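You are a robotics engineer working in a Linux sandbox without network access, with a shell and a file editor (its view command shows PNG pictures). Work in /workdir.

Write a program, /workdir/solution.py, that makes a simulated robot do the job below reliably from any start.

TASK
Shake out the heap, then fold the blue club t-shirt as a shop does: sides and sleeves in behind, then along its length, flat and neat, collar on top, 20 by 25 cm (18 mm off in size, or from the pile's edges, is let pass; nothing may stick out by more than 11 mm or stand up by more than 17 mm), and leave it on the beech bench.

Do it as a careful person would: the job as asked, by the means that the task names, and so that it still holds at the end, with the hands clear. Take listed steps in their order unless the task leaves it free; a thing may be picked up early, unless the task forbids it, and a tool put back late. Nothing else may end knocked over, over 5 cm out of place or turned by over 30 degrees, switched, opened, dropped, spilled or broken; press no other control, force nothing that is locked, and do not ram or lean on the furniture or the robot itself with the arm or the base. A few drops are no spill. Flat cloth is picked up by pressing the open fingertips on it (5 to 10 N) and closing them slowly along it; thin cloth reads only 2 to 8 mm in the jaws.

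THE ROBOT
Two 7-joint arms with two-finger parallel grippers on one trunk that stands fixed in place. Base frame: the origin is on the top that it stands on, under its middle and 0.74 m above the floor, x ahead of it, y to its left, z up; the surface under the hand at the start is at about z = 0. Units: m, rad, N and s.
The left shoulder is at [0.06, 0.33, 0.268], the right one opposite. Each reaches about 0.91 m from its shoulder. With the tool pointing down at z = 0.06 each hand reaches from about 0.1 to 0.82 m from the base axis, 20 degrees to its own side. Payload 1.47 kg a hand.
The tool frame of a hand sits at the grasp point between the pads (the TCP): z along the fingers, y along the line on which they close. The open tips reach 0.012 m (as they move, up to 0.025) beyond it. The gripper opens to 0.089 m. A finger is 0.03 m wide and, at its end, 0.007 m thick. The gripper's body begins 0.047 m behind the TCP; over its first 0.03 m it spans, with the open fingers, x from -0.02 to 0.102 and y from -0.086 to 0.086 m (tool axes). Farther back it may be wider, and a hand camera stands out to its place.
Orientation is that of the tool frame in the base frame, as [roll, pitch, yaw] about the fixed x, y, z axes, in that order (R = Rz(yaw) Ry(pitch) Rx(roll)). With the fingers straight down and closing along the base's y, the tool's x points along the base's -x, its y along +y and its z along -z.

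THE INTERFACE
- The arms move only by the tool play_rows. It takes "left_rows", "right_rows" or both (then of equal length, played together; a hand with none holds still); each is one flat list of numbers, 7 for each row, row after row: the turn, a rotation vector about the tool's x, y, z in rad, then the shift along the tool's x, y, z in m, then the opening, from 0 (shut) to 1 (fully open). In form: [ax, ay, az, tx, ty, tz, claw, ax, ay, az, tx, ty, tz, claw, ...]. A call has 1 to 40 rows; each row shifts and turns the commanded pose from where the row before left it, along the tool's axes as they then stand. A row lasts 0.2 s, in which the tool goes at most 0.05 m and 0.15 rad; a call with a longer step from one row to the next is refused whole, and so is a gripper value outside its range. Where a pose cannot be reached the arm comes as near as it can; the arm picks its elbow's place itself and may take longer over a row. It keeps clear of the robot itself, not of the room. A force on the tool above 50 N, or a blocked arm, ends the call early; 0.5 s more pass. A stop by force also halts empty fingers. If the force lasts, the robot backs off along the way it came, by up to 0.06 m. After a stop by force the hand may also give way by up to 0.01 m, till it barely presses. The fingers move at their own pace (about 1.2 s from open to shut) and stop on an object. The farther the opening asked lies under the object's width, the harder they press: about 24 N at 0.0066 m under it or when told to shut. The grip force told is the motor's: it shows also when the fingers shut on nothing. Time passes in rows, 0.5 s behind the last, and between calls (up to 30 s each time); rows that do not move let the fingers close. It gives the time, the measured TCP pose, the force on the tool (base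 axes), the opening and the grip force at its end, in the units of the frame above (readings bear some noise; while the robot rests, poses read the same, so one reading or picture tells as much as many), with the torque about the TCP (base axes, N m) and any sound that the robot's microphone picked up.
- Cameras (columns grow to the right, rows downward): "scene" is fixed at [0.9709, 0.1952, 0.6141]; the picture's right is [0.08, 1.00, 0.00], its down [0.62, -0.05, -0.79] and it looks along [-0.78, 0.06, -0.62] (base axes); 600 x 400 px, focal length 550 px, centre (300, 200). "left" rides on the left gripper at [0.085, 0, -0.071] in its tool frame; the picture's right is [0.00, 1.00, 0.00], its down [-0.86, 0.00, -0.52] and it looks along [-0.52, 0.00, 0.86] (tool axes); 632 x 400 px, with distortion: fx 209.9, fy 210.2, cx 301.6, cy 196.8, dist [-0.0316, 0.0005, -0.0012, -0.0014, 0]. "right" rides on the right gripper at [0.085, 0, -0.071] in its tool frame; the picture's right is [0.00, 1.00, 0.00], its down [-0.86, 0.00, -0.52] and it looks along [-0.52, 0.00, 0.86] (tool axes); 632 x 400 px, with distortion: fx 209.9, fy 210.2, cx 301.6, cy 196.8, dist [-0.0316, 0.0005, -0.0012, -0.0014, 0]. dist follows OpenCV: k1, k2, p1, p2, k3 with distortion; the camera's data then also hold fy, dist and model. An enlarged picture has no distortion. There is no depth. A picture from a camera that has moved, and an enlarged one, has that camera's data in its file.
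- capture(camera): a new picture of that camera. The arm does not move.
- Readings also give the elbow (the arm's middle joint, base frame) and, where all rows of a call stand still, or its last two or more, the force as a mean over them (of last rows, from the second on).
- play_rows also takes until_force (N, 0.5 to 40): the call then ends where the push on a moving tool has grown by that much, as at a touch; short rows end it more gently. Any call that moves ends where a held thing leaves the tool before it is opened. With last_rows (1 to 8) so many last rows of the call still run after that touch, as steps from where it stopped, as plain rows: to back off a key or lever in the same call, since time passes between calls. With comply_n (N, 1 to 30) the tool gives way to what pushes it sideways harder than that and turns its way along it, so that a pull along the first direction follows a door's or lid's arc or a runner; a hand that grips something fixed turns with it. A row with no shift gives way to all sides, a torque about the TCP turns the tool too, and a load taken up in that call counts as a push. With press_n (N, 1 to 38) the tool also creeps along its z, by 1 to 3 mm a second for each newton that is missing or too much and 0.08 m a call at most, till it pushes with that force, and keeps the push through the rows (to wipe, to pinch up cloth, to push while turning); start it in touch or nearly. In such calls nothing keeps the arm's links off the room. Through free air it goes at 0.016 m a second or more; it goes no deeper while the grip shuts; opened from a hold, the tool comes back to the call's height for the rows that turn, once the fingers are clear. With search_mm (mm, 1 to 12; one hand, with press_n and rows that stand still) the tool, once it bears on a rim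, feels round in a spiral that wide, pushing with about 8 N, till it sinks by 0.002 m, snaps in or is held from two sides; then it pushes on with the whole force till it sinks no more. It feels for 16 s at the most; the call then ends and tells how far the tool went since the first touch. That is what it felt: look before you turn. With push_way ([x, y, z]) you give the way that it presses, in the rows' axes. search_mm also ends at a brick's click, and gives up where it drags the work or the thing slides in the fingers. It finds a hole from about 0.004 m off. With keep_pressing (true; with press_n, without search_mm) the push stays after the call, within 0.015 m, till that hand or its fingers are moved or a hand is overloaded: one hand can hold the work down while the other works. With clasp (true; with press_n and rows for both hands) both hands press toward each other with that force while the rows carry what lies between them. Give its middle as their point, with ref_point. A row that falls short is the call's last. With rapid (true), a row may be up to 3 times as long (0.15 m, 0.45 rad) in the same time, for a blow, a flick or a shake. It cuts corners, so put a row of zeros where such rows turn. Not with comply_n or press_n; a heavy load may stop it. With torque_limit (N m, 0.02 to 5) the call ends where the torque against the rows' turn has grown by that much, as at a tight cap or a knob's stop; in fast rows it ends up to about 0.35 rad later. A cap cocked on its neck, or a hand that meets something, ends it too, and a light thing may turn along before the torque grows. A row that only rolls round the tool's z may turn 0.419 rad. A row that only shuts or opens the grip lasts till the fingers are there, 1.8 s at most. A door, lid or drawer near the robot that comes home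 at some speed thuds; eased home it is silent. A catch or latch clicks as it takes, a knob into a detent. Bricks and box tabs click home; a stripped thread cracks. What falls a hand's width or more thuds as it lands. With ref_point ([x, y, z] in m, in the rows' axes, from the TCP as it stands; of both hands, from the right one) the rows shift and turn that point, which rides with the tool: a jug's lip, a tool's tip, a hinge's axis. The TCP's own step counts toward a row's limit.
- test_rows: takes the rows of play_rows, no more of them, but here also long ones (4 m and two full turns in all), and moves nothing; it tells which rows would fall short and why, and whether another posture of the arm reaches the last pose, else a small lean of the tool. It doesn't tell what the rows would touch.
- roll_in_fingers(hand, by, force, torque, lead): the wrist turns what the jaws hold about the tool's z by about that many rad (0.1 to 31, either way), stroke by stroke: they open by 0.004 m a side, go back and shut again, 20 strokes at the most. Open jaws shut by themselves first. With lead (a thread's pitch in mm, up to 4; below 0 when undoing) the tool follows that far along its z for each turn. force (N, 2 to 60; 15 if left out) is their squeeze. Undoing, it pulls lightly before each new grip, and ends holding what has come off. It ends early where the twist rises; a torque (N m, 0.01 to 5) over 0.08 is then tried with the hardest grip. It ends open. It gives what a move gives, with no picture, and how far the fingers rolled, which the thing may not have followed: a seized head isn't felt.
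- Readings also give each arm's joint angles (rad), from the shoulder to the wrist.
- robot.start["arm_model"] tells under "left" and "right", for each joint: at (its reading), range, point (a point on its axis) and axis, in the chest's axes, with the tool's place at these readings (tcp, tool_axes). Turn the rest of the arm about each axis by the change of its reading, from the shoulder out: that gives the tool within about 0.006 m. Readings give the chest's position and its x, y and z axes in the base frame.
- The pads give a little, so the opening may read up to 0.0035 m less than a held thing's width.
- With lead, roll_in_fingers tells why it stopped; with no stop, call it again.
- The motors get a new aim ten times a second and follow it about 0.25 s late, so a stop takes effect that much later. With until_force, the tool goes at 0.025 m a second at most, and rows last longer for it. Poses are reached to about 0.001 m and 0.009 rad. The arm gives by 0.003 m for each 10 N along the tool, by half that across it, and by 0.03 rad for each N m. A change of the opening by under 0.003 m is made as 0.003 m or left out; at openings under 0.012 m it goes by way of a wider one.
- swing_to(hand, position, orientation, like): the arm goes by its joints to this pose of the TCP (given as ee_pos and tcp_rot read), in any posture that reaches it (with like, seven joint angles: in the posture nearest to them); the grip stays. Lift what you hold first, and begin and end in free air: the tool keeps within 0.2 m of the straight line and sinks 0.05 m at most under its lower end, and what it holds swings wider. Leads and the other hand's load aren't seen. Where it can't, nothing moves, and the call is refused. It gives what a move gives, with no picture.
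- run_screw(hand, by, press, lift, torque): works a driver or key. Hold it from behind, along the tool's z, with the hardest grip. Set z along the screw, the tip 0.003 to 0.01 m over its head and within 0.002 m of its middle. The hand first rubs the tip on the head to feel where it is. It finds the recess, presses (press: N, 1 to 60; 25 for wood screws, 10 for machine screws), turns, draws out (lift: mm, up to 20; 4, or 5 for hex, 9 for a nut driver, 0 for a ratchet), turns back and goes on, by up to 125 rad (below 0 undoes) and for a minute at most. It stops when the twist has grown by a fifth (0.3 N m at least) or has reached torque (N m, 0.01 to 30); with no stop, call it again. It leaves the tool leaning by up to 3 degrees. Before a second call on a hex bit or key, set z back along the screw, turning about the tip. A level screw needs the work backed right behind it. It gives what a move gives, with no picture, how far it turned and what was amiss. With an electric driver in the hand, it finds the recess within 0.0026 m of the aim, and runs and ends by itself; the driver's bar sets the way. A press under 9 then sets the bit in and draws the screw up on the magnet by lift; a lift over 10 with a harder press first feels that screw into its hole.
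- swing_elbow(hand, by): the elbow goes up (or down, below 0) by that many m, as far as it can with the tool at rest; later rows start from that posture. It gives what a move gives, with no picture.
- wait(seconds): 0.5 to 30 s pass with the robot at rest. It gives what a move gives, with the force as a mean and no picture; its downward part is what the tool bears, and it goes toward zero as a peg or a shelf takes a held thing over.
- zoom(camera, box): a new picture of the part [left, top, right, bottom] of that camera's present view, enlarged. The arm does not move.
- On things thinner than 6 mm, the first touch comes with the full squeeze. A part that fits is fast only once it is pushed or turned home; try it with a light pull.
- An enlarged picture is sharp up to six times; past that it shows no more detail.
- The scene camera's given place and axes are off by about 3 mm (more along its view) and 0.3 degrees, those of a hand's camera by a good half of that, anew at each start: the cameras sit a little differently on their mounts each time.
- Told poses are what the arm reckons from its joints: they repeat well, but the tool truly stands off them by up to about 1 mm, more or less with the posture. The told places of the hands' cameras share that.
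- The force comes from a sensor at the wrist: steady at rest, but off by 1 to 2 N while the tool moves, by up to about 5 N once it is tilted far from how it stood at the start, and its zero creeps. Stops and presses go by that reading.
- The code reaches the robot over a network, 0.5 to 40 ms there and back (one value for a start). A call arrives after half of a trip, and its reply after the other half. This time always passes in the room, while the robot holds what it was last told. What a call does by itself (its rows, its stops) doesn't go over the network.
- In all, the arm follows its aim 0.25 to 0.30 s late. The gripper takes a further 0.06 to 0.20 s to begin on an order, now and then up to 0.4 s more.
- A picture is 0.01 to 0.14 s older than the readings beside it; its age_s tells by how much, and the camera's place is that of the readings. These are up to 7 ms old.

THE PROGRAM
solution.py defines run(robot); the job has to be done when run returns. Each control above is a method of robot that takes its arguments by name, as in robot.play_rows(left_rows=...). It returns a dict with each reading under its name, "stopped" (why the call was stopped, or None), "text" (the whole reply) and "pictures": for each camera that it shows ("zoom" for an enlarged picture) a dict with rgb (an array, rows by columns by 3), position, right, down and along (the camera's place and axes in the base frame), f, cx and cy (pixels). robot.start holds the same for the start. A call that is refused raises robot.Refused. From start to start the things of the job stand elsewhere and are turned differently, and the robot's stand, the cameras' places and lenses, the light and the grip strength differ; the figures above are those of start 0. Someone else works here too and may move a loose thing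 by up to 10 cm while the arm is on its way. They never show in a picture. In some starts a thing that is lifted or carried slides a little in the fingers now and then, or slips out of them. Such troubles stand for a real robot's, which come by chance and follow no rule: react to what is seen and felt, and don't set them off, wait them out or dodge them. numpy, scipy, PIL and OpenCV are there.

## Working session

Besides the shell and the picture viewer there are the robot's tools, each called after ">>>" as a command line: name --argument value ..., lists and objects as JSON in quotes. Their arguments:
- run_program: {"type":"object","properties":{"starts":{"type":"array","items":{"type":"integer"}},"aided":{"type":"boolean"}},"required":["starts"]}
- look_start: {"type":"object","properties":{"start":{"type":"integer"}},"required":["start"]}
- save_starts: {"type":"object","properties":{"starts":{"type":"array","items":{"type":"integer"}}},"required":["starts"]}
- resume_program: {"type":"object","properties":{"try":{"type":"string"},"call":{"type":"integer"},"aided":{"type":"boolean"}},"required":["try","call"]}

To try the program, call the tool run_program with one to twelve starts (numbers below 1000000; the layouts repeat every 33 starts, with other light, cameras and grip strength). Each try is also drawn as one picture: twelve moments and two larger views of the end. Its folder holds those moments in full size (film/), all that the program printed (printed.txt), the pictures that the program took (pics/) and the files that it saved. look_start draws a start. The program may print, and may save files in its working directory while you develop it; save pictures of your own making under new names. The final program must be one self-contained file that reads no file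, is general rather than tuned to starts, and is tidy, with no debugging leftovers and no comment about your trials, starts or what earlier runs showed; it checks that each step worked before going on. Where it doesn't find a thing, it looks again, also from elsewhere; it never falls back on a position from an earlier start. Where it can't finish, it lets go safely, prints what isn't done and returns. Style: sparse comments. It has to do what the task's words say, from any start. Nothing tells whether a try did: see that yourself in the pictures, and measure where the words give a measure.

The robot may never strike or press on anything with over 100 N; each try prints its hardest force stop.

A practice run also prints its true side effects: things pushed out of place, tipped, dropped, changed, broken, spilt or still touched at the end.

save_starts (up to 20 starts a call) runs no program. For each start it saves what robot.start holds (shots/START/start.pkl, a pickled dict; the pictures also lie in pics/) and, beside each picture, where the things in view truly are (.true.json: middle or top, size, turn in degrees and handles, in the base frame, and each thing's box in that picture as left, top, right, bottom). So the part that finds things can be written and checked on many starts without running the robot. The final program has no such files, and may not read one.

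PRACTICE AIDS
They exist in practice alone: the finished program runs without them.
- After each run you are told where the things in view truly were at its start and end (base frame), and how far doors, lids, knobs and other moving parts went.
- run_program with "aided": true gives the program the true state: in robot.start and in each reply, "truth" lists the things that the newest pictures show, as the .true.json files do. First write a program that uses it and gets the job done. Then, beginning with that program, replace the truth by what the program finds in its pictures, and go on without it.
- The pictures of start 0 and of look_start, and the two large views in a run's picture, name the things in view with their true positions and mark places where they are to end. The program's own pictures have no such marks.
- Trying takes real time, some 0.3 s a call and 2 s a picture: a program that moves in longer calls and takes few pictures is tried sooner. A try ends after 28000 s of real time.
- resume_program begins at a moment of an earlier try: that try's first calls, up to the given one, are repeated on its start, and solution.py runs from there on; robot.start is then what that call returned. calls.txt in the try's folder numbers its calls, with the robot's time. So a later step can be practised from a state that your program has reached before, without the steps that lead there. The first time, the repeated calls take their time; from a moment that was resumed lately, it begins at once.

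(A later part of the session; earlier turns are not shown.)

```bash
cd /workdir && cat src/d_ops.py src/e5.py
```

```text
OPEN = 0.5
PRESS = 7


class Grip:
    """A pinch at xy whose fingers close across the direction ridge; the hand drifts by shift as they close."""

    def __init__(self, xy, ridge, shift=(0, 0)):
        self.xy, self.yaw, self.shift = np.array(xy), heading(ridge), np.array(shift, float)

    def pose(self, hand):
        return pose(self.xy, 0.008, self.yaw, pinch_lean(hand, self.xy, self.yaw), OPEN)


def corner_grip(point, outward, inset=0.022):
    return Grip(point - inset * outward, outward, -0.008 * outward)


def edge_grip(point, outward, inset=0.028):
    return Grip(point - inset * outward, perp(outward), -0.022 * outward)


def airborne(hand, xy, z, yaw):
    return pose(xy, z, yaw, easy_lean(hand, xy, z))


class Worker:
    def __init__(self, robot):
        self.arms = Arms(robot)
        self.bench = None
        self.spot = None

    def survey(self):
        arms, pics = self.arms, []
        for x, y in ((0.27, 0.13), (0.40, 0.27)):
            arms.travel({h: pose((x, y * s), 0.46, 0, (0.28, 0), 1) for h, s in SIDE.items()})
            for hand in HANDS:
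                arms.tidy(hand)
                pics.append(arms.picture(hand))
        self.bench = Bench(pics)
        self.spot = self.bench.grid.points()[self.bench.shirt].mean(0)

    def look(self):
        """Views the shirt from above with one hand, the other standing aside."""
        arms = self.arms
        hand = min(HANDS, key=lambda h: abs(norm(self.spot - SHOULDER[h]) - 0.45) + 3 * arm_strain(h, self.spot, 9))
        out = self.spot - SHOULDER[hand]
        r = np.clip(norm(out) - 0.03, 0.3, 0.52)
        xy = SHOULDER[hand] + unit(out) * r
        if norm(xy) < 0.24:
            xy = np.array([np.sqrt(0.24 ** 2 - xy[1] ** 2), xy[1]])
        sight = self.spot - xy - 0.06 * unit(out)
        lean = 0.3 * unit(out) + unit(sight) * np.arctan2(norm(sight), 0.58)
        goals = {h: pose(SHOULDER[h] + 0.36 * way(0.25 * s), 0.33, 0.25 * s, claw=1) for h, s in SIDE.items()}
        goals[hand] = pose(xy, 0.46, heading(out), lean, 1)
        arms.travel(goals)
        for h in HANDS:
            arms.tidy(h)
        whole = arms.picture(hand)
        coarse = Grid((-0.3, -0.9), (0.95, 0.9), 0.004)
        found = morph(Shape.find(whole, coarse), cv2.MORPH_DILATE, 3)
        pixels = coarse.pixels(whole)[found]
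        low, size = pixels.min(0), np.ptp(pixels, axis=0)
        tile = np.array([142, 90])
        count = np.ceil((size - 6) / (tile - 6)).astype(int)
        tiles = []
        for i, j in np.ndindex(*count):
            corner = low + size / 2 - tile / 2 + (np.array([i, j]) - (count - 1) / 2) * (tile - 6)
            corner = np.clip(corner, 0, np.array(whole["rgb"].shape[1::-1]) - tile)
            if ((pixels > corner + 3) & (pixels < corner + tile - 3)).all(1).any():
                tiles.append(arms.zoom(hand, [*corner, *(corner + tile)]))
        shape = Shape(whole, tiles)
        self.spot = (shape.outline.min(0) + shape.outline.max(0)) / 2
        self.looks = getattr(self, "looks", 0) + 1  # dev
        pickle.dump((whole, tiles, getattr(arms, "truth", None)), open(f"look{self.looks:02d}.pkl", "wb"))  # dev
        note("LOOK", self.looks, arms.state["clock"], hand, "area", shape.area)  # dev
        return shape

    def approach(self, ways):
        return {h: self.arms.route(h, w[0]) + [lifted(w[0], 0.03)] + w[1:] for h, w in ways.items()}

    def pinch(self, poses, grips):
        arms = self.arms
        arms.move({h: arms.route(h, p) + [lifted(p, 0.09)] for h, p in poses.items()}, 0.07)
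        arms.move({h: [lifted(p, 0.03), p] for h, p in poses.items()}, 0.035)
        paths = {}
        for hand, grip in grips.items():
            p = arms.pose(hand)
            closing = [lifted(p + np.r_[grip.shift * t, 0, 0, 0, 0, 0], claw=max(0, OPEN * (1 - t))) for t in self.closing]
            paths[hand] = [p] * 4 + closing
        arms.play(paths, press_n=PRESS)
        if min(arms.gap(h) for h in grips) < 0.0006:
            raise Trouble("a pinch caught nothing")

    def release(self, hands):
        arms = self.arms
        poses = {h: arms.pose(h) for h in hands}
        arms.play({h: [lifted(p, p[2] + dz, OPEN) for dz in (0.002, 0.004, 0.006, 0.02, 0.05, 0.09)] for h, p in poses.items()})

    def shake(self, ways):
        paths = self.arms.paths(ways, 0.08, 0.3)
        for path in paths.values():
            top = path[-1]
            low = lifted(top, top[2] - 0.08)
            path += [top, low, low, top, top, low, low, top]
        self.arms.play(paths, rapid=True)

    def trail(self, hand, grip):
        """Lifts the shirt by one point, shakes it, and trails it out on the bench."""
        end, behind = plan_cone(self.bench, hand)
        start = grip.pose(hand)
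        yaw = heading(behind) + np.pi * round((start[3] - heading(behind)) / np.pi)
        clear = start[:2] + unit(end + 0.25 * behind - start[:2]) * min(0.1, norm(end + 0.25 * behind - start[:2]))
        points = [start, airborne(hand, clear, 0.25, start[3]), airborne(hand, end + 0.46 * behind, 0.58, yaw),
                  airborne(hand, end + 0.25 * behind, 0.27, yaw), airborne(hand, end + 0.04 * behind, 0.04, yaw),
                  airborne(hand, end, 0.018, yaw)]
        cost, ways = turn_wrists(self.bench, {hand: points})
        note("  trail", hand, cost, np.array(ways[hand]))  # dev
        self.stand_aside(hand)
        if cost > 0.03 or not self.arms.can(self.approach(ways)):
            return False
        self.pinch({hand: ways[hand][0]}, {hand: grip})
        self.shake({hand: ways[hand][1:3]})
        self.arms.move({hand: ways[hand][3:]}, 0.055)
        self.release([hand])
        self.spot = end + 0.25 * behind
        return True

    def stand_aside(self, busy):
        hand = HANDS[busy == "left"]
        s = SIDE[hand]
        aside = pose(SHOULDER[hand] + 0.33 * way(0.9 * s), 0.3, 0.9 * s, claw=1)
        if norm(self.arms.pose(hand)[:3] - aside[:3]) > 0.02:
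            self.arms.travel({hand: aside})

    def spread(self, grips, span, drop, outline, sleeves, pairs, side=0):
        """Lifts the shirt by two points, draws it taut, shakes it and lays it down trailing."""
        arms = self.arms
        starts = {h: g.pose(h) for h, g in grips.items()}
        line = starts["left"][:2] - starts["right"][:2]
        for end, behind, s in plan_curtain(self.bench, span, drop, outline, sleeves, pairs, side):
            across = s * perp(behind)
            turn = wrap(heading(across) - heading(line))
            middle = (starts["left"][:2] + starts["right"][:2]) / 2

            def waypoints(hand, width, yaw):
                def at(centre, z, share=1.0, width=width):
                    return airborne(hand, centre + SIDE[hand] * width / 2 * way(heading(line) + turn * share), z, yaw + turn * share)
                return [at(0.7 * middle + 0.3 * (end + drop / 2 * behind), 0.22, 0.35, min(width, norm(line))),
                        at(end + drop / 2 * behind, drop + 0.07), at(end + (drop - 0.05) * behind, drop + 0.03),
                        at(end + drop / 2 * behind, drop / 2 + 0.02), at(end + 0.04 * behind, 0.04), at(end, 0.018)]

            cost, ways = turn_wrists(self.bench, {h: [p] + waypoints(h, span, p[3]) for h, p in starts.items()})
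            note("  spread", cost, end, behind, s, turn)  # dev
            if cost < 0.04 and arms.can(self.approach(ways)):
                break
        else:
            return False

        def narrowed(width):
            return {h: [airborne(h, p[:2], p[2], q[3]) for p, q in zip(waypoints(h, width, 0), ways[h][1:])] for h in HANDS}

        self.pinch({h: w[0] for h, w in ways.items()}, grips)
        width = min(span - 0.02, norm(line))
        arms.move({h: w[:2] for h, w in narrowed(width).items()}, 0.08)
        arms.move({h: [arms.pose(h) + np.r_[SIDE[h] * across * (span + 0.05 - width) / 2, 0, 0, 0, 0, 0]] for h in HANDS},
                  0.005, until_force=2.5)
        width = norm(arms.pose("left")[:2] - arms.pose("right")[:2]) - 0.012
        note("  taut", span, norm(line), width + 0.012, arms.force("left"), arms.force("right"))  # dev
        ways = narrowed(width)
        self.shake({h: w[1:2] for h, w in ways.items()})
        arms.picture("scene")  # dev
        arms.move({h: w[2:] for h, w in ways.items()}, 0.05)
        self.release(HANDS)
        self.spot = end + drop / 2 * behind
        self.held = [ways[h][-1][:2] for h in HANDS]
        return True

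    def recover(self):
        arms = self.arms
        for _ in range(2):
            try:
                arms.play({h: [lifted(arms.pose(h), claw=OPEN if arms.claw[h] < OPEN else None)] for h in HANDS})
                arms.move({h: [lifted(arms.pose(h), max(arms.pose(h)[2], CLEAR_Z))] for h in HANDS})
                return
            except Trouble as trouble:
                note("recover:", str(trouble))  # dev

def truth_of(w):
    T = w.arms.truth
    T = T["things"] if isinstance(T, dict) else T
    return [t for t in T if "t-shirt" in t["name"]][0]


def assign(a, b):
    c1, c2 = pair_strain(a.xy, b.xy, 0.72), pair_strain(b.xy, a.xy, 0.72)
    return (c1, {"left": a, "right": b}) if c1 <= c2 else (c2, {"left": b, "right": a})


def single(w, ranked):
    for score, c in ranked[:4]:
        g = corner_grip(c[1], c[2], 0.02)
        for hand in sorted(HANDS, key=lambda h: arm_strain(h, g.xy, 0.68) + 0.1 * norm(g.xy - SHOULDER[h])):
            if arm_strain(hand, g.xy, 0.72) < 0.04 and w.trail(hand, g):
                return True
    return False


def curtain(w, grips, span=None, drop=None, side=0, tee=None):
    d = norm(grips["left"].xy - grips["right"].xy)
    span = span or min(d + 0.02, 0.52)
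    drop = drop or float(np.interp(span, (0.3, 0.5), (0.42, 0.28)))
    a = span / 2
    if span > 0.42 and tee is None:
        outline = [(a + .02, 0), (-a - .02, 0), (0, 0), (a / 2, 0), (-a / 2, 0), (a * .7, drop * .5), (-a * .7, drop * .5), (.08, drop), (-.08, drop)]
        sleeves = []
        pairs = [(1, [((a, 0), (0, drop))]), (1, [((-a, 0), (0, drop))])]
    else:
        outline = [(x, y) for x in (-0.15, 0, 0.15) for y in (0, drop / 2, drop - 0.02)]
        sleeves = [(x, y) for x in (-0.24, 0.24) for y in ([tee] if tee else [0.15, 0.3])]
        pairs = [(0.3, [((x, 0), (x, drop - 0.08))]) for x in (a, -a)] + [(0.3, [((a, drop - .03), (-a, drop - .03))])]
    return w.spread(grips, span, drop, outline, sleeves, pairs, side)


def run(robot):
    w = Worker(robot)
    seed = int(abs(robot.start["pictures"]["scene"]["position"][0]) * 1e4)
    w.closing = [(1,), (0.2, 0.4, 0.6, 0.8, 1, 1.15, 1.3)][seed % 2]
    mode, top = (seed // 2) % 2, (seed // 4) % 2
    note("variant closing", seed % 2, "edge", mode, "top", top)
    w.survey()
    stage, ops = "heap", 0
    for it in range(9):
        try:
            s = w.look()
            t = truth_of(w)
            note("TRUTH", t["lies_open"], t["own_corners"], t["neck"], stage)
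            if ops >= 6 or w.arms.state["clock"] > 165:
                break
            C = np.array(t["own_corners"])[:, :2]
            cs = s.corners()
            easy = lambda p: min(arm_strain(h, p, 0.68) for h in HANDS) + over(0.05, w.bench.air(p))
            done = False
            if stage == "heap":
                done = single(w, sorted([(-norm(c[1] - s.middle) - 0.03 * c[3] + 2 * easy(c[1]), c) for c in cs], key=lambda x: x[0]))
                stage = "cone" if done else stage
            elif stage in ("cone", "cone2"):
                a, b = max(((a, b) for a in cs for b in cs), key=lambda p: norm(p[0][1] - p[1][1]))
                here = w.last_release
                if norm(a[1] - here) > norm(b[1] - here):
                    a, b = b, a
                note("cone length", norm(a[1] - b[1]))
                if norm(a[1] - b[1]) > 0.47 or stage == "cone2":
                    cost, grips = assign(corner_grip(a[1], a[2]), corner_grip(b[1], b[2]))
                    done = cost < 0.04 and curtain(w, grips)
                    stage = "curtain" if done else stage
                if not done:
                    done = single(w, [(0, b), (0, a)])
                    stage = "cone2"
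            else:
                if stage == "hem":
                    neck = np.array(t["neck"][:2])
                    up = unit(neck - C[:2].mean(0))
                    if top:
                        g = [corner_grip(p, unit(unit(p - neck) + 0.6 * up)) for p in C[2:]]
                        span = 0.47
                    else:
                        g = []
                        for p in C[2:]:
                            ref = C[:2].mean(0) + perp(up) * np.sign(dot(perp(up), p - neck)) * 0.135
                            near = s.outline[np.abs(dot(s.outline - ref, perp(up))) < 0.004]
                            g.append(edge_grip(near[np.argmax(near @ up)], up))
                        span = 0.27
                    cost, grips = assign(*g)
                    note("top cost", cost)
                    done = cost < 0.04 and curtain(w, grips, span, 0.42, tee=0.09)
                    stage = "top" if done else stage
                if not done and norm(C[0] - C[1]) > 0.15 and s.depth(C[:2]).max() < 0.02:
                    g = []
                    for p, q in ((C[0], C[1]), (C[1], C[0])):
                        c = min(cs, key=lambda c: norm(c[1] - p))
                        out = perp(unit(q - p))
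                        out = out * np.sign(dot(out, p - s.middle))
                        if mode and t["lies_open"] > 0.6:
                            g.append(edge_grip(p + 0.018 * unit(q - p), out))
                        else:
                            g.append(corner_grip(p, c[2] if norm(c[1] - p) < 0.03 else unit(p - s.middle)))
                    cost, grips = assign(*g)
                    note("hem cost", cost)
                    done = cost < 0.04 and curtain(w, grips, 0.30, 0.43, tee=0.33)
                    stage = "hem" if done else stage
                if not done:
                    ends = [min(cs, key=lambda c: norm(c[1] - p)) for p in w.held]
                    n = perp(unit(w.held[0] - w.held[1]))
                    deep = sorted(cs, key=lambda c: -abs(dot(c[1] - w.held[0], n)) - 0.03 * c[3])
                    options = []
                    for rank, c in enumerate(deep[:3]):
                        for e in ends + deep[:3]:
                            d = norm(e[1] - c[1])
                            if d > 0.18:
                                cost, grips = assign(corner_grip(c[1], c[2]), corner_grip(e[1], e[2]))
                                options.append((3 * cost + 0.05 * rank + 0.3 * abs(d - 0.32), cost, grips))
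                    for _, cost, grips in sorted(options, key=lambda o: o[0])[:3]:
                        if cost < 0.04 and curtain(w, grips):
                            done, stage = True, "curtain"
                            break
                if not done:
                    done = single(w, sorted([(-norm(c[1] - s.middle) + 2 * easy(c[1]), c) for c in cs], key=lambda x: x[0]))
                    stage = "cone2"
            if done:
                ops += 1
                w.last_release = min((w.arms.pose(h) for h in HANDS), key=lambda p: p[2])[:2]
            else:
                note("nothing feasible")
                break
        except Trouble as e:
            note("TROUBLE", str(e))
            w.recover()
```

```bash
cd /workdir && cat mock.py t_mock5.py dev.py t_looks.py t_rec.py t_fit2.py; ls runs; ls runs/008_start0 | head -50
```

```text
"""kinematic stand-in robot, only to catch python errors"""
from dev import *
import sys
from scipy.spatial.transform import Rotation as Ro
class Refused(Exception): pass
class Mock:
    Refused=Refused
    def __init__(s,run,start,paint):
        s.start=pickle.load(open(f'shots/{start}/start.pkl','rb'))
        s.st={k:v for k,v in s.start.items() if k!='pictures'}
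        s.survey=[load(f) for f in sorted(glob.glob(run+'/pics/*.png')) if not f.split('/')[-1].startswith('000') and 'zoom' not in f and 'scene' not in f][:4]
        s.paint=paint; s.n=0; s.yaw={}
        for h,sg in (('left',1),('right',-1)):
            p=np.array(s.st[h+'_ee_pos']); s.yaw[h]=np.arctan2(p[1]-.33*sg,p[0]-.06)+sg*s.st[h+'_joint angles'][6]
    def fr(s,h): return np.array(s.st[h+'_ee_pos']),Ro.from_euler('xyz',s.st[h+'_tcp_rot']).as_matrix()
    def reply(s,**k):
        d=dict(s.st); d.update(stopped=None,text='',pictures={}); d.update(k); return d
    def play_rows(s,left_rows=None,right_rows=None,rapid=False,**o):
        for h,rows,sg in (('left',left_rows,1),('right',right_rows,-1)):
            if rows is None: continue
            rows=np.array(rows).reshape(-1,7); assert len(rows)<=40 and np.isfinite(rows).all()
            p,R=s.fr(h)
            for r in rows:
                k=3 if rapid else 1
                assert np.linalg.norm(r[:3])<=.15*k+1e-6 and np.linalg.norm(r[3:6])<=.05*k+1e-6,(h,r)
                assert 0<=r[6]<=1
                p=p+R@r[3:6]; s.yaw[h]+=(R@r[:3])[2]; R=R@Ro.from_rotvec(r[:3]).as_matrix()
            s.st[h+'_ee_pos']=list(p); s.st[h+'_tcp_rot']=list(Ro.from_matrix(R).as_euler('xyz'))
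            s.st[h+'_finger_gap']=max(rows[-1,6]*.089,.002)
            s.st[h+'_joint angles']=[0,-.3,0,1.9,0,1.4,sg*(s.yaw[h]-np.arctan2(p[1]-.33*sg,p[0]-.06))]
        s.st['clock']+=.2*len(left_rows or right_rows)/7+.5
        return s.reply()
    def test_rows(s,**k): return s.reply()
    def wait(s,seconds): s.st['clock']+=seconds; return s.reply()
    def swing_to(s,**k): return s.reply()
    def swing_elbow(s,**k): return s.reply()
    def cam(s,h):
        p,R=s.fr(h)
        return dict(position=p+R@[.085,0,-.071],right=R@[0,1.,0],down=R@[-.856,0,-.517],along=R@[-.517,0,.856],f=210.,cx=301.6,cy=196.8)
    def render(s,c):
        v,u=np.indices((400,632))+.5
        d=c['along']+((u-c['cx'])/c['f'])[...,None]*c['right']+((v-c['cy'])/c['f'])[...,None]*c['down']
        t=(0.004-c['position'][2])/np.minimum(d[...,2],-1e-3)
        c['rgb']=s.paint(s,(c['position']+t[...,None]*d)[...,:2]); return c
    def capture(s,camera):
        if camera!='scene' and s.survey: pic=s.survey.pop(0)
        else: s.n+=1; pic=s.render(s.cam('left' if camera=='scene' else camera))
        return s.reply(pictures={camera:pic},**({'truth':s.truth} if hasattr(s,'truth') else {}))
    def zoom(s,camera,box):
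        assert box[0]>=0 and box[1]>=0 and box[2]<=632 and box[3]<=400,box
        c=s.cam(camera); k=min(632/(box[2]-box[0]),400/(box[3]-box[1]))
        c.update(f=210*k,cx=316+(301.6-(box[0]+box[2])/2)*k,cy=200+(196.8-(box[1]+box[3])/2)*k)
        return s.reply(pictures={'zoom':s.render(c)})
from mock import *
import time
src=''.join(open(f'src/{f}.py').read() for f in ('a_base','b_see','c_plan','d_ops','e5')).replace('open("log.txt", "a")','open("/tmp/log.txt","w")').replace('open(f"look','open(f"/tmp/look')
exec(src)
W0=Worker.__init__
def W1(s,r): W0(s,r); r.w=s
Worker.__init__=W1
T=np.array([(-.16,-.21),(.16,-.21),(.16,.06),(.2,.04),(.25,.15),(.16,.21),(-.16,.21),(-.25,.15),(-.2,.04),(-.16,.06)])
def paint(r,xy):
    if getattr(r,'k',None)!=r.n:
        r.k=r.n; a=np.random.rand()*6.28; R=np.array([way(a),perp(way(a))]); r.P=T@R*(0.5 if r.n==1 else 1)+r.w.spot
        r.truth=[dict(name='t-shirt',lies_open=.7,own_corners=[[*r.P[i],0] for i in (0,1,4,7)],neck=[*(r.P[5]+r.P[6])/2,0])]
    m=np.zeros((2000,2000),np.uint8); cv2.fillPoly(m,[((r.P+1)*1000).astype(np.int32)],1)
    i=np.clip((xy+1)*1000,0,1999).astype(int)
    return np.where(m[i[...,1],i[...,0]][...,None]>0,[40,70,150],[200,170,120]).astype(np.uint8)
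for st in (14,3):
    t=time.time(); run(Mock(f'runs/007_start{st}',st,paint)); print(st,time.time()-t)
import json,glob,pickle,numpy as np,cv2
from PIL import Image
def load(f):
    d={k:(np.array(v) if isinstance(v,list) else v) for k,v in json.load(open(f[:-4]+'.json')).items()}
    d['rgb']=np.array(Image.open(f).convert('RGB')); return d
def save(im,f='pics/m.png'): Image.fromarray(np.ascontiguousarray(im).astype(np.uint8)).save(f)
def grid(ims,cols):
    h=max(i.shape[0] for i in ims); w=max(i.shape[1] for i in ims)
    W=np.zeros((h*((len(ims)+cols-1)//cols),w*cols,3),np.uint8)
    for k,i in enumerate(ims):
        if i.ndim==2: i=np.dstack([i]*3)
        W[(k//cols)*h:(k//cols)*h+i.shape[0],(k%cols)*w:(k%cols)*w+i.shape[1]]=i
    return W
from dev import *
import sys,time,os
exec(''.join(open(f'src/{f}.py').read() for f in ('a_base','b_see')).replace('open("log.txt", "a")','sys.stdout'))
def shirt(T):
    T=T["things"] if isinstance(T,dict) else T
    return ([t for t in T if "t-shirt" in t["name"]] or [None])[0]
def view(f,px=250,span=0.7):
    c=f[:-4]+'_shape.npz'
    whole,tiles,T=pickle.load(open(f,'rb'))[:3]
    s=Shape(whole,tiles)
    mid=(s.outline.min(0)+s.outline.max(0))/2
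    g=Grid(mid-span/2,mid+span/2,span/px)
    i=s.grid.index(g.points()).astype(np.float32)
    k=span/px/s.grid.cell
    im=cv2.remap(cv2.GaussianBlur(s.rgb,(0,0),k/3),i[...,1],i[...,0],cv2.INTER_LINEAR,borderValue=(90,90,90))
    im=np.ascontiguousarray(np.clip((im/255)**0.7*255,0,255).astype(np.uint8)[::-1,::-1])
    P=lambda p: tuple(int(x) for x in (np.array(g.shape)-1-g.index(np.array(p[:2])))[::-1])
    t=shirt(T) if T else None
    if t:
        for p,c in zip(t['own_corners']+[t['neck']],[(255,0,0),(255,0,0),(0,255,0),(0,255,0),(255,255,0)]): cv2.circle(im,P(p),3,c,1)
    cv2.putText(im,f.split('/')[1].replace('start','')+' '+f[-6:-4]+(' %.2f'%t['lies_open'] if t else '')+' %.3f'%s.area,(2,11),0,.4,(255,255,255),1)
    return im
if __name__=='__main__':
    px=int(sys.argv[1]); rows=[]
    for d in sys.argv[2:]:
        rows.append([view(f,px) for f in sorted(glob.glob(d+'/look*.pkl'))])
    n=min(max(map(len,rows)),8)
    save(grid([r[i] if i<len(r) else r[0]*0 for r in rows for i in range(max(map(len,rows)))],max(map(len,rows))))
from dev import *
import sys,time,os
exec(''.join(open(f'src/{f}.py').read() for f in ('a_base','b_see','b_tee')).replace('open("log.txt", "a")','sys.stdout'))
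def shirt(T):
    T=T["things"] if isinstance(T,dict) else T
    return ([t for t in T or [] if "t-shirt" in t["name"]] or [None])[0]
def getshape(f):
    whole,tiles,T=pickle.load(open(f,'rb'))[:3]
    return Shape(whole,tiles),shirt(T)
def canvas(s,px,span=0.72):
    mid=(s.outline.min(0)+s.outline.max(0))/2
    g=Grid(mid-span/2,mid+span/2,span/px)
    i=s.grid.index(g.points()).astype(np.float32); k=span/px/s.grid.cell
    im=cv2.remap(cv2.GaussianBlur(s.rgb,(0,0),k/3),i[...,1],i[...,0],cv2.INTER_LINEAR,borderValue=(90,90,90))
    im=np.ascontiguousarray(np.clip((im/255)**0.7*255,0,255).astype(np.uint8)[::-1,::-1])
    return im,lambda p: tuple(int(x) for x in (np.array(g.shape)-1-g.index(np.array(p[:2])))[::-1])
if __name__=='__main__':
    ims=[]
    for f in sorted(sum([glob.glob(a+'/look*.pkl') for a in sys.argv[2:]],[])):
        if any(k in f for k in ('008_start13/look06','008_start13/look07','008_start3/look07','008_start3/look08','008_start3/look09')): continue
        s,t=getshape(f)
        if s.area<float(sys.argv[1]): continue
        t0=time.time(); R=recognise(s); r=R[0]; dt=time.time()-t0
        alt=([x for x in R if dot(x.up,r.up)<.9 or norm(x.hem-r.hem)>.08] or [r])[0]
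        im,P=canvas(s,250)
        for p,w in zip(r.at(TEE_RING),r.fits): cv2.circle(im,P(p),0,(255,int(255*w),0),-1)
        for p in s.white: cv2.circle(im,P(p),0,(255,0,255),-1)
        for p in s.orange: cv2.circle(im,P(p),0,(255,0,0),-1)
        if t:
            for p,c in zip(t['own_corners']+[t['neck']],[(255,0,0),(255,0,0),(0,255,0),(0,255,0),(255,255,0)]): cv2.circle(im,P(p),3,c,1)
        cv2.putText(im,f.split('/')[1].split('start')[1]+'-'+f[-6:-4]+' %.2f/%.2f p%.1f s%.1f %.1f'%(r.score,alt.score,r.printed*1e3,*r.seams),(2,11),0,.4,(255,255,255),1)
        ims.append(im)
    print(dt,len(ims)); save(grid(ims,8))
exec(open('t_fit.py').read().split("ims=[]")[0])
ims=[]
class TB:
    def __init__(s,lay,tub):
        g=s.grid=Grid((-0.3,-0.9),(0.95,0.9),0.005); xy=g.points()
        c,a={'A':((.248,.235),-90),'B':((.352,-.135),90),'C':((.009,-.153),-45)}[lay]
        def box(c,a,sz): a=np.radians(a); return (np.abs((xy-c)@np.array([way(a),perp(way(a))]).T)<np.array(sz)/2).all(-1)
        top=box(c,a,(1.28,.85))
        s.solid=(norm(xy)<.05)|(norm(xy-SHOULDER['left'])<.065)|(norm(xy-SHOULDER['right'])<.065)|(norm(xy-{'A':(.293,.663),'B':(.307,-.563),'C':(-.26,.18)}[lay])<.11)
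        if tub: s.solid|=box(tub[:2],tub[2],(.3,.23))
        s.free=top&~s.solid; s.room_field,s.air_field=g.depth(s.free),g.depth(~s.solid)
    room=Bench.room; air=Bench.air
for lay,tub in [('C',None),('C',(.36,-.464,64)),('C',(.368,-.46,42)),('C',(.316,-.49,40)),('C',(.22,-.6,45)),('A',(.375,-.159,-25)),('A',(.33,-.162,-26)),('A',(.352,-.132,28)),('A',(.324,-.165,0)),('B',(.428,.192,-6))]:
    B=TB(lay,tub); v=np.ascontiguousarray(np.dstack([B.solid*120,B.free*120,B.free*0]).astype(np.uint8))
    P=lambda p: tuple(int(x) for x in B.grid.index(p)[::-1])
    pl=Places(B); at=pl.at
    T={}
    T['body']=3*sum(over(.005,B.room(at(x,y))) for x,y in [(s*a,b) for s in (1,-1) for a,b in ((.177,0),(.09,0),(0,0),(.177,.08),(.177,.15),(.177,.22),(.177,.29),(.149,.45),(.1,.465),(.053,.49),(0,.25))])
    T['sleeve']=sum(over(.005,B.room(at(s*a,b)))*w for s in (1,-1) for a,b,w in ((.21,.28,.5),(.235,.35,1.5),(.267,.37,.3)))
    pl.cost=T['body']+T['sleeve']; k=np.argsort(pl.cost)[:30000]; pl.keep(k); T={n:x[k] for n,x in T.items()}
    T['lay']=2*(ew(at(.16,0),at(-.16,0))+sum(over(.05,B.air(at(s*.16,.01))) for s in (1,-1)))
    T['fold']=2*sum(np.minimum(*[a_s(h,at(s*a,b))+a_s(h,at(s*(.2-a),b)) for h in HANDS])+over(.04,B.air(at(s*a,b))) for s in (1,-1) for a,b in ((.165,.012),(.235,.35)))
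    T['len']=2*(ew(at(.085,.455),at(-.085,.455))+np.min([ew(at(.085,D),at(-.085,D)) for D in (0,.1,.2)],0)+sum(over(.04,B.air(at(s*.085,.455))) for s in (1,-1)))
    if sys.argv[1]=='1': T['len']=2*(np.min([a_s(h,at(0,.46))+a_s(h,at(0,.1)) for h in HANDS],0)+over(.04,B.air(at(0,.46))))
    pl.cost=sum(T.values())
    for n,(i,c) in enumerate(zip(pl.ranked(1),((255,255,255),(255,255,0)))):
        cv2.polylines(v,[np.array([P(pl.middle[i]+x*perp(pl.trail[i])+y*pl.trail[i]) for x,y in TEE])],True,c,1)
        print(lay,tub,{n:round(float(x[i]),3) for n,x in T.items()},(pl.cost<.02).sum())
    good=np.flatnonzero(pl.cost<pl.cost.min()+.03)
    for i in np.random.choice(good,min(len(good),25),False): cv2.arrowedLine(v,P(pl.middle[i]),P(pl.middle[i]+.49*pl.trail[i]),(255,255,0),1,tipLength=.05)
    ims.append(v[::-1,::-1])
save(grid(ims,5))
002_start1
004_start0
005_start0
005_start13
005_start14
005_start9
006_start0
006_start1
006_start10
006_start14
006_start19
006_start2
006_start28
006_start29
006_start3
006_start31
006_start32
006_start8
007_start1
007_start12
007_start14
007_start19
007_start29
007_start3
007_start31
007_start32
008_start0
008_start1
008_start12
008_start13
008_start2
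008_start3
008_start4
008_start5
008_start6
008_start7
008_start8
008_start9
009_start0
010_start1
calls.txt
film
film.png
log.txt
look01.pkl
look02.pkl
look03.pkl
look04.pkl
look05.pkl
look06.pkl
look07.pkl
pics
printed.txt
solution.py
```

```bash
cd /workdir && python3 t_looks.py 230 runs/008_start0 runs/008_start1 runs/008_start2 runs/008_start4 runs/008_start5 runs/008_start12 && cp pics/m.png pics/m1.png; cat runs/008_start0/printed.txt | tail -30; cat runs/008_start0/log.txt | cut -c1-200 | head -80
```

```text
[0] variant closing 1 edge 0 top 1
[5]    play 3.4 13 {'rapid': True} l [0.269, 0.13, 0.461] 0.089 [-0.3, -0.2, 0.0] [0.4, -0.7, 0.3, 1.9, 0.0, 1.7, 0.7] r [0.27, -0.129, 0.46] 0.089 [0.1, 0.1, 0.3] [0.2, -0.8, 0.4, 1.9, 0.1, 1.7, 0.5]
[12]    play 5.8 5 {'rapid': True} l [0.4, 0.271, 0.459] 0.089 [0.0, -0.3, 0.0] [0.3, -0.6, -0.1, 1.9, -0.1, 1.6, 0.3] r [0.399, -0.27, 0.46] 0.089 [0.2, -0.1, 0.1] [0.1, -0.6, 0.1, 1.9, -0.0, 1.5, 0.
[20]    play 8.2 5 {'rapid': True} l [0.485, 0.255, 0.46] 0.089 [-0.1, -0.1, -0.1] [0.4, -0.3, -0.2, 1.7, -0.1, 1.5, 0.0] r [0.409, -0.419, 0.33] 0.089 [0.0, 0.0, 0.3] [-0.0, -0.4, -0.2, 2.1, -0.1, 1.
[25] LOOK 1 8.2 left area 0.032
[25] TRUTH 0.18 [[0.579, 0.253, 0.002], [0.505, 0.238, 0.001], [0.408, 0.292, 0.001], [0.54, 0.32, 0.001]] [0.433, 0.324, 0.003] heap
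[25]    cone cost 0.0
[25]   trail left 0.002 [[0.404, 0.285, 0.008, -0.379, 0.0, 0.0, 0.5], [0.33, 0.322, 0.25, -0.379, -0.1, 0.003, 0.0], [0.435, 0.503, 0.58, 1.047, 0.272, 0.126, 0.0], [0.33, 0.322, 0.27, 1.047, -0.1, 0
[28]    play 10.9 5 {'rapid': True} r [0.266, -0.589, 0.302] 0.089 [0.1, 0.0, 0.1] [-0.4, -0.6, -0.4, 2.2, -0.2, 1.4, 0.2] 
[33]    play 13.4 10 {'rapid': True} l [0.403, 0.285, 0.091] 0.045 [0.3, -0.1, -0.4] [0.4, -0.2, -0.3, 2.6, -0.1, 0.7, -0.2] 
[55]    play 14.5 3 {} l [0.405, 0.285, 0.007] 0.045 [0.0, -0.1, 0.1] [0.4, 0.0, -0.3, 2.7, 0.0, 0.4, -0.3] 
[179]    play 17.3 11 {'press_n': 7} l [0.416, 0.281, 0.003] 0.006 [-2.9, 0.4, 8.0] [0.4, 0.1, -0.3, 2.7, 0.1, 0.4, -0.3] 
[348]    play 21.7 19 {'rapid': True} l [0.434, 0.502, 0.577] 0.005 [0.2, -0.1, -1.2] [-0.0, -0.1, -0.3, 1.1, -0.1, 1.8, 0.7] 
[485]    play 25.2 14 {'rapid': True} l [0.209, 0.104, 0.018] 0.005 [0.0, 0.2, 0.2] [0.3, -0.2, 0.7, 2.8, 0.3, 0.6, 1.8] 
[521]    play 27.0 6 {} l [0.208, 0.104, 0.108] 0.044 [-0.1, 0.1, -0.1] [0.4, -0.6, 0.6, 2.7, 0.3, 1.0, 1.8] 
[525]    play 30.1 9 {'rapid': True} l [0.36, 0.319, 0.461] 0.089 [-0.2, -0.2, -0.1] [0.5, -0.6, -0.2, 1.8, -0.2, 1.8, 0.2] r [0.408, -0.421, 0.33] 0.089 [-0.1, 0.1, 0.5] [-0.1, -0.4, -0.2, 2.1, -0.1,
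[532] LOOK 2 30.1 left area 0.052
[532] TRUTH 0.3 [[0.424, 0.523, 0.009], [0.344, 0.369, 0.001], [0.205, 0.107, 0.014], [0.308, 0.31, 0.001]] [0.19, 0.126, 0.002] cone
[532] cone length 0.5
[532]    curtain cost 0.0
[532]   spread 0.019 [0.28, 0.24] [0.924, -0.383] 1 0.114
[541]    play 34.9 14 {'rapid': True} l [0.426, 0.508, 0.091] 0.045 [0.0, -0.1, 0.0] [1.1, -0.5, -1.5, 2.4, -0.6, 0.9, -1.5] r [0.207, 0.106, 0.087] 0.044 [0.1, -0.2, 0.4] [0.6, 0.2, 0.6, 2.2, -0.1, 0
[572]    play 36.8 3 {} l [0.428, 0.507, 0.007] 0.045 [0.0, -0.1, 0.0] [1.5, -0.5, -2.0, 2.4, -0.8, 0.7, -1.4] r [0.204, 0.104, 0.008] 0.044 [0.5, 0.1, 0.1] [0.7, 0.4, 0.5, 2.3, -0.3, 0.6, 0.7] 
[660]    play 39.5 11 {'press_n': 7} l [0.43, 0.499, 0.002] 0.004 [-0.6, 2.1, 6.9] [1.5, -0.5, -2.0, 2.4, -0.9, 0.7, -1.4] r [0.211, 0.112, 0.003] 0.007 [-0.8, -1.6, 6.2] [0.7, 0.4, 0.5, 2.2, -0.4, 0.
[720]    play 41.2 6 {'rapid': True} l [0.504, 0.394, 0.36] 0.004 [0.4, 0.3, -0.9] [1.2, -0.2, -1.1, 1.7, -0.2, 1.6, -1.4] r [0.329, -0.031, 0.36] 0.007 [0.2, 0.3, -0.4] [0.4, -0.3, 0.4, 1.8, 0.1, 1.5
[783]    play 43.5 8 {'until_force': 2.5} l [0.517, 0.426, 0.361] 0.004 [-0.8, -2.2, -0.4] [1.3, -0.1, -1.4, 1.6, -0.1, 1.6, -1.6] r [0.316, -0.062, 0.36] 0.007 [0.8, 1.9, -0.4] [0.4, -0.4, 0.3, 1.9, 
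[783]   taut 0.48 0.46 0.527 [-0.8, -2.2, -0.4] [0.8, 1.9, -0.4]
[872]    play 46.6 9 {'rapid': True} l [0.515, 0.423, 0.364] 0.004 [-0.4, -0.9, -0.3] [1.2, -0.1, -1.3, 1.6, -0.1, 1.6, -1.5] r [0.317, -0.055, 0.364] 0.007 [0.4, 1.4, -0.1] [0.4, -0.3, 0.3, 1.9, 0.1,
[987]    play 50.3 12 {'rapid': True} l [0.378, 0.478, 0.019] 0.004 [0.0, -0.5, -0.7] [1.2, 0.1, -1.6, 2.7, 0.3, 0.5, -2.1] r [0.181, 0.001, 0.017] 0.007 [0.5, 1.3, 0.1] [0.5, 0.0, 0.7, 2.7, -0.0, 0.5
[1027]    play 52.8 6 {} l [0.378, 0.478, 0.108] 0.044 [0.1, 0.1, -0.3] [1.7, 0.5, -2.1, 2.6, 0.5, 0.9, -2.3] r [0.181, 0.001, 0.107] 0.045 [0.1, 0.1, 0.4] [0.6, -0.3, 0.6, 2.6, 0.2, 0.8, 0.1] 
[1033]    play 56.0 9 {'rapid': True} l [0.388, 0.194, 0.46] 0.088 [0.0, -0.2, -0.2] [1.9, 1.0, -2.5, 1.8, 0.9, 2.0, -0.8] r [0.41, -0.418, 0.328] 0.089 [0.5, 0.0, 0.5] [-0.1, -0.4, -0.1, 2.1, -0.1, 1
[1039]    tidy 59.6 left [1.855, 1.009, -2.536, 1.763, 0.853, 2.026, -0.808] [0.38, -0.524, 0.005, 1.855, 0.003, 1.557, -0.007]
[1046] LOOK 3 59.6 left area 0.076
[1046] TRUTH 0.43 [[0.373, 0.494, 0.002], [0.495, 0.22, 0.006], [0.174, 0.011, 0.01], [0.38, 0.169, 0.001]] [0.195, 0.013, 0.002] curtain
[1046] hem cost 0.0
[1046]    curtain cost 0.043
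[1046]   spread 0.043 [0.58, 0.09] [-0.866, 0.5] -1 -0.899
[1046]    curtain cost 0.049
[1046]   spread 0.006 [0.58, 0.135] [-0.924, 0.383] -1 -0.768
[1055]    play 64.7 15 {'rapid': True} l [0.373, 0.473, 0.091] 0.045 [-0.2, 0.1, -0.2] [0.4, -0.4, -0.9, 2.6, -0.4, 0.8, -1.6] r [0.471, 0.222, 0.09] 0.044 [-0.1, 0.1, 0.2] [0.7, 1.0, 0.4, 1.0, -0.3, 
[1083]    play 66.6 3 {} l [0.376, 0.472, 0.008] 0.045 [0.0, -0.3, -0.1] [0.7, 0.1, -1.1, 2.7, 0.1, 0.4, -2.0] r [0.474, 0.223, 0.006] 0.044 [0.2, 0.1, 0.2] [0.7, 1.1, 0.4, 1.1, -0.4, 1.1, -1.9] 
[1161]    play 69.3 11 {'press_n': 7} l [0.379, 0.464, 0.002] 0.006 [-2.0, 2.6, 9.5] [0.7, 0.1, -1.0, 2.7, 0.2, 0.4, -2.0] r [0.467, 0.227, 0.002] 0.003 [2.4, -0.3, 6.5] [0.7, 1.0, 0.4, 1.1, -0.4, 1.1
[1248]    play 72.3 7 {'rapid': True} l [0.434, 0.337, 0.496] 0.005 [0.0, -0.2, -0.7] [0.8, -0.2, -0.7, 1.3, -0.1, 2.0, -2.1] r [0.33, 0.093, 0.494] 0.003 [0.3, 0.3, -0.1] [0.6, 0.1, 0.4, 1.2, -0.0, 1
[1288]    play 74.2 9 {'until_force': 2.5} l [0.442, 0.356, 0.497] 0.005 [-0.8, -1.9, -0.6] [0.8, -0.1, -0.7, 1.3, -0.1, 2.0, -2.2] r [0.32, 0.073, 0.494] 0.003 [0.9, 1.7, -0.1] [0.6, -0.0, 0.4, 1.3, 
[1288]   taut 0.3 0.267 0.308 [-0.8, -1.9, -0.6] [0.9, 1.7, -0.1]
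[1349]    play 76.8 9 {'rapid': True} l [0.438, 0.354, 0.499] 0.005 [-0.5, -1.0, -0.6] [0.7, -0.1, -0.7, 1.3, -0.1, 2.0, -2.2] r [0.325, 0.08, 0.5] 0.003 [0.5, 1.1, -0.2] [0.6, 0.1, 0.5, 1.1, -0.1, 1.
[1470]    play 81.6 17 {'rapid': True} l [0.638, 0.272, 0.02] 0.005 [-0.6, -0.9, -0.6] [0.6, 0.7, -0.6, 1.7, 0.5, 0.9, -2.5] r [0.523, -0.002, 0.017] 0.003 [0.8, 0.9, 0.2] [0.4, 0.6, 0.3, 1.8, -0.2, 0
[1498]    play 83.3 6 {} l [0.637, 0.273, 0.109] 0.044 [-0.3, -0.3, -0.2] [0.7, 0.6, -0.7, 1.7, 0.4, 1.0, -2.4] r [0.522, -0.002, 0.108] 0.045 [-0.6, 0.0, 0.6] [0.3, 0.4, 0.3, 1.8, -0.2, 1.0, -1.5] 
[1505]    play 87.2 13 {'rapid': True} l [0.355, 0.225, 0.46] 0.089 [-0.1, -0.1, -0.1] [0.8, -0.7, -0.2, 1.9, -0.2, 1.6, 0.2] r [0.41, -0.419, 0.33] 0.089 [0.4, 0.2, 0.1] [-0.2, -0.4, -0.1, 2.1, -0.0,
[1515] LOOK 4 87.2 left area 0.154
[1515] TRUTH 0.84 [[0.668, 0.274, 0.005], [0.548, -0.013, 0.002], [0.168, 0.13, 0.015], [0.333, 0.409, 0.001]] [0.197, 0.269, 0.007] hem
[1515] top cost 0.0
[1515]    curtain cost 0.063
[1515]   spread 0.017 [0.22, 0.21] [0.966, -0.259] 1 0.283
[1524]    play 92.5 14 {'rapid': True} l [0.329, 0.386, 0.089] 0.044 [-0.1, 0.0, -0.1] [0.1, -0.5, -0.4, 2.9, -0.3, 0.8, 1.4] r [0.185, 0.147, 0.091] 0.044 [0.4, 0.1, 0.2] [0.6, 0.3, 0.7, 2.1, -0.3, 0
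[1546]    play 94.4 3 {} l [0.329, 0.387, 0.008] 0.044 [0.1, 0.0, -0.2] [0.2, -0.2, -0.4, 2.9, -0.2, 0.4, 1.4] r [0.182, 0.145, 0.008] 0.044 [0.0, 0.0, 0.3] [0.7, 0.5, 0.6, 2.1, -0.4, 0.6, 0.8] 
[1630]    play 97.2 11 {'press_n': 7} l [0.33, 0.378, 0.002] 0.006 [0.2, 0.1, 7.3] [0.2, -0.2, -0.4, 2.9, -0.2, 0.4, 1.4] r [0.19, 0.154, 0.003] 0.005 [0.1, -2.1, 7.1] [0.7, 0.5, 0.6, 2.1, -0.4, 0.7, 
[1714]    play 99.1 7 {'rapid': True} l [0.461, 0.292, 0.485] 0.004 [0.0, -0.1, -0.3] [0.2, -0.1, -0.1, 1.3, -0.0, 1.9, 1.8] r [0.386, 0.019, 0.486] 0.005 [0.5, -0.3, -0.2] [0.3, 0.1, 0.6, 1.1, -0.1, 
[1776]    play 101.2 24 {'until_force': 2.5} l [0.469, 0.321, 0.487] 0.004 [-0.5, -2.1, -0.6] [0.2, -0.0, -0.2, 1.2, 0.0, 2.0, 1.7] r [0.379, -0.01, 0.487] 0.005 [1.2, 1.6, 0.7] [0.2, -0.0, 0.5, 1.3, 
[1776]   taut 0.47 0.282 0.344 [-0.5, -2.1, -0.6] [1.2, 1.6, 0.7]
[1852]    play 103.8 9 {'rapid': True} l [0.465, 0.316, 0.49] 0.004 [-0.2, -1.2, 0.4] [0.2, -0.0, -0.1, 1.2, -0.0, 1.9, 1.8] r [0.381, -0.005, 0.49] 0.005 [0.2, 0.7, 0.2] [0.3, 0.1, 0.6, 1.1, -0.1, 1.
[1940]    play 108.5 17 {'rapid': True} l [0.263, 0.369, 0.018] 0.004 [-0.1, -0.7, -0.2] [0.1, -0.2, -0.3, 2.9, -0.1, 0.8, 1.6] r [0.178, 0.05, 0.017] 0.005 [0.6, 0.8, 0.5] [0.5, 0.2, 0.7, 2.5, -0.2, 
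[1963]    play 110.2 6 {} l [0.263, 0.369, 0.107] 0.044 [0.0, 0.0, -0.5] [0.1, -0.5, -0.3, 2.8, -0.1, 1.2, 1.6] r [0.177, 0.05, 0.107] 0.044 [0.3, 0.6, 0.5] [0.5, -0.1, 0.8, 2.4, 0.1, 0.8, 0.1] 
[1970]    play 114.1 13 {'rapid': True} l [0.397, 0.17, 0.46] 0.089 [0.0, 0.0, -0.2] [0.8, -0.5, -0.2, 1.8, -0.1, 1.6, 0.1] r [0.409, -0.418, 0.331] 0.089 [0.2, 0.1, 0.6] [-0.2, -0.4, -0.0, 2.1, -0.0,
[1975] LOOK 5 114.1 left area 0.144
[1975] TRUTH 0.78 [[0.592, 0.357, 0.006], [0.563, 0.012, 0.01], [0.159, 0.039, 0.026], [0.257, 0.4, 0.01]] [0.238, 0.188, 0.002] top
[1975] hem cost 0.0
[1975]    curtain cost 0.043
[1975]   spread 0.038 [0.58, 0.09] [-0.866, 0.5] -1 -0.434
[1982]    play 118.4 14 {'rapid': True} l [0.579, 0.343, 0.091] 0.045 [-0.9, -0.1, -0.1] [0.4, 0.3, -0.5, 2.0, 0.2, 0.9, 0.5] r [0.547, 0.031, 0.095] 0.045 [0.2, 0.0, 1.3] [0.3, 0.6, 0.4, 1.6, -0.2, 1
[2003]    play 120.3 3 {} l [0.574, 0.34, 0.008] 0.045 [0.0, 0.1, -0.3] [0.4, 0.5, -0.4, 2.1, 0.3, 0.7, 0.5] r [0.546, 0.023, 0.004] 0.045 [0.3, 0.3, 0.8] [0.4, 0.7, 0.3, 1.7, -0.3, 0.8, -1.6] 
[2056]    play 123.0 11 {'press_n': 7} l [0.57, 0.334, 0.001] 0.004 [1.4, 0.8, 7.1] [0.4, 0.5, -0.4, 2.1, 0.3, 0.6, 0.5] r [0.542, 0.031, 0.002] 0.004 [2.1, -0.1, 6.7] [0.4, 0.7, 0.3, 1.7, -0.3, 0.8, 
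[2104]    play 125.3 8 {'rapid': True} l [0.464, 0.318, 0.496] 0.003 [0.4, -0.7, -0.1] [0.5, -0.0, -0.4, 1.2, -0.0, 2.0, 0.3] r [0.326, 0.079, 0.497] 0.003 [0.0, 0.6, 0.7] [0.5, 0.1, 0.5, 1.1, -0.1, 1
[2139]    play 127.3 8 {'until_force': 2.5} l [0.475, 0.339, 0.496] 0.003 [-1.0, -1.9, -0.6] [0.4, 0.0, -0.5, 1.1, 0.0, 2.0, 0.2] r [0.313, 0.058, 0.497] 0.003 [0.6, 1.8, 0.0] [0.5, -0.0, 0.5, 1.2, 0.
[2139]   taut 0.3 0.317 0.324 [-1.0, -1.9, -0.6] [0.6, 1.8, 0.0]
[2178]    play 130.6 9 {'rapid': True} l [0.472, 0.333, 0.499] 0.003 [-0.4, -0.7, -0.6] [0.4, 0.0, -0.4, 1.2, 0.0, 2.0, 0.3] r [0.316, 0.062, 0.5] 0.003 [0.7, 0.6, 0.4] [0.5, 0.1, 0.6, 1.1, -0.0, 1.8,
[2282]    play 135.3 17 {'rapid': True} l [0.658, 0.227, 0.02] 0.003 [-0.8, -0.8, -0.2] [0.4, 0.7, -0.3, 1.6, 0.3, 0.9, 0.3] r [0.502, -0.045, 0.018] 0.003 [0.2, 1.0, 0.1] [0.3, 0.5, 0.3, 2.0, -0.2, 0
[2316]    play 137.8 6 {} l [0.658, 0.227, 0.108] 0.044 [0.1, -0.1, -0.5] [0.4, 0.6, -0.4, 1.6, 0.2, 1.0, 0.3] r [0.502, -0.044, 0.107] 0.044 [0.1, 0.0, 0.3] [0.3, 0.3, 0.3, 2.0, -0.1, 0.9, -1.3] 
[2321]    play 140.9 9 {'rapid': True} l [0.365, 0.207, 0.459] 0.088 [-0.1, -0.1, -0.2] [0.7, -0.6, -0.2, 1.9, -0.1, 1.6, 0.1] r [0.41, -0.417, 0.332] 0.089 [0.2, 0.4, 0.0] [-0.2, -0.4, -0.0, 2.1, -0.
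[2327] LOOK 6 140.9 left area 0.163Traceback (most recent call last):
  File "/workdir/t_looks.py", line 26, in <module>
    rows.append([view(f,px) for f in sorted(glob.glob(d+'/look*.pkl'))])
                 ~~~~^^^^^^
  File "/workdir/t_looks.py", line 10, in view
    s=Shape(whole,tiles)
  File "<string>", line 359, in __init__
NameError: name 'resample' is not defined. Did you mean: 'sample'?
```

View /workdir/runs/008_start0/film.png

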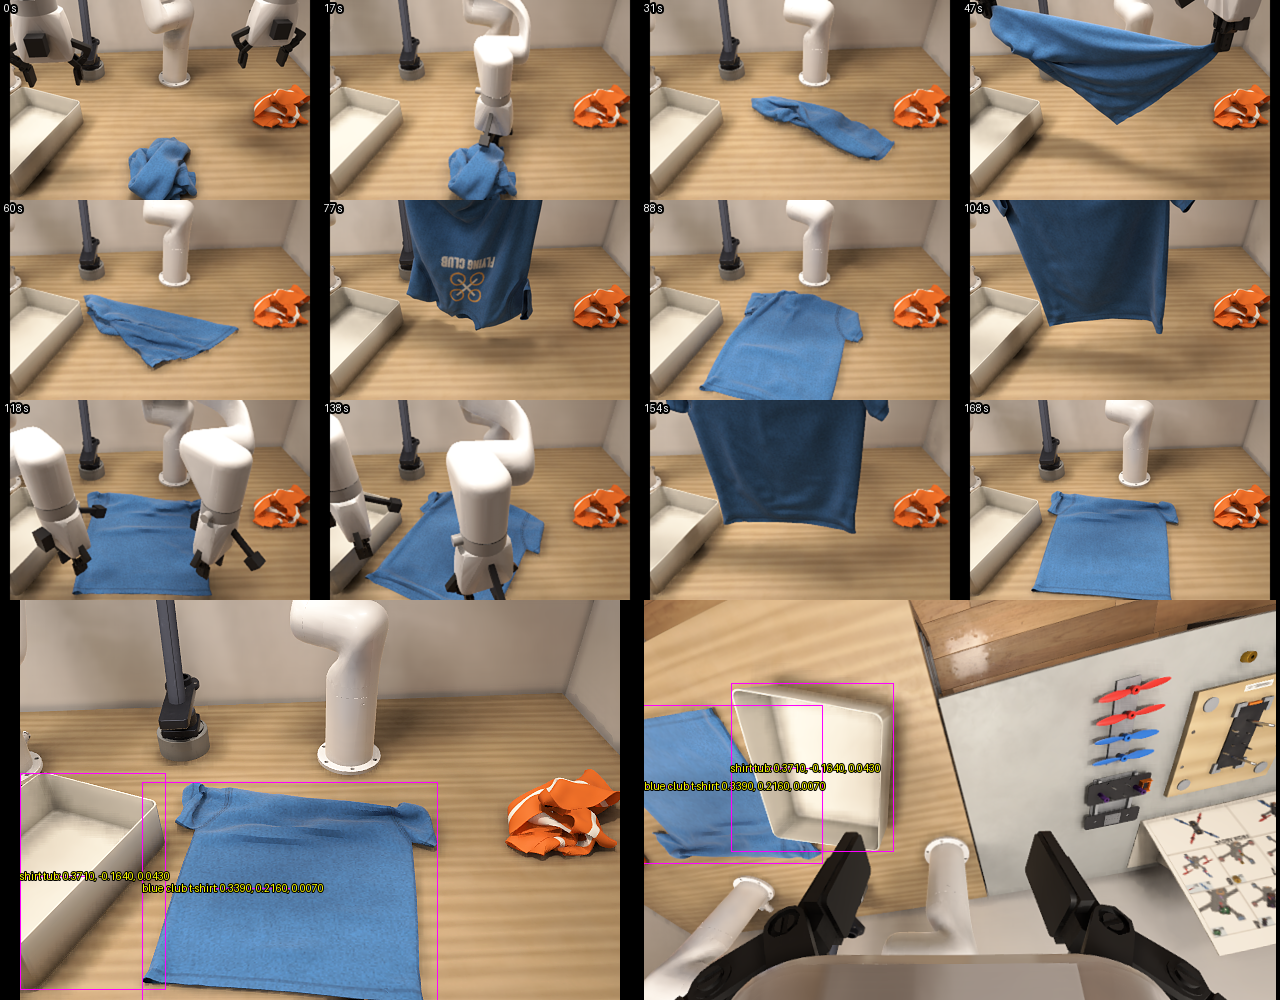

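```bash
cd /workdir && sed -i "s/for f in ('a_base','b_see'))/for f in ('a_base','b_see','b_tee'))/" t_looks.py && python3 t_looks.py 230 runs/008_start0 runs/008_start1 runs/008_start2 runs/008_start4 runs/008_start5 runs/008_start12 && ls -la pics/m.png
```

```text
-rw-r--r-- 1 agent agent 1265125 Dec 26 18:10 pics/m.png
```

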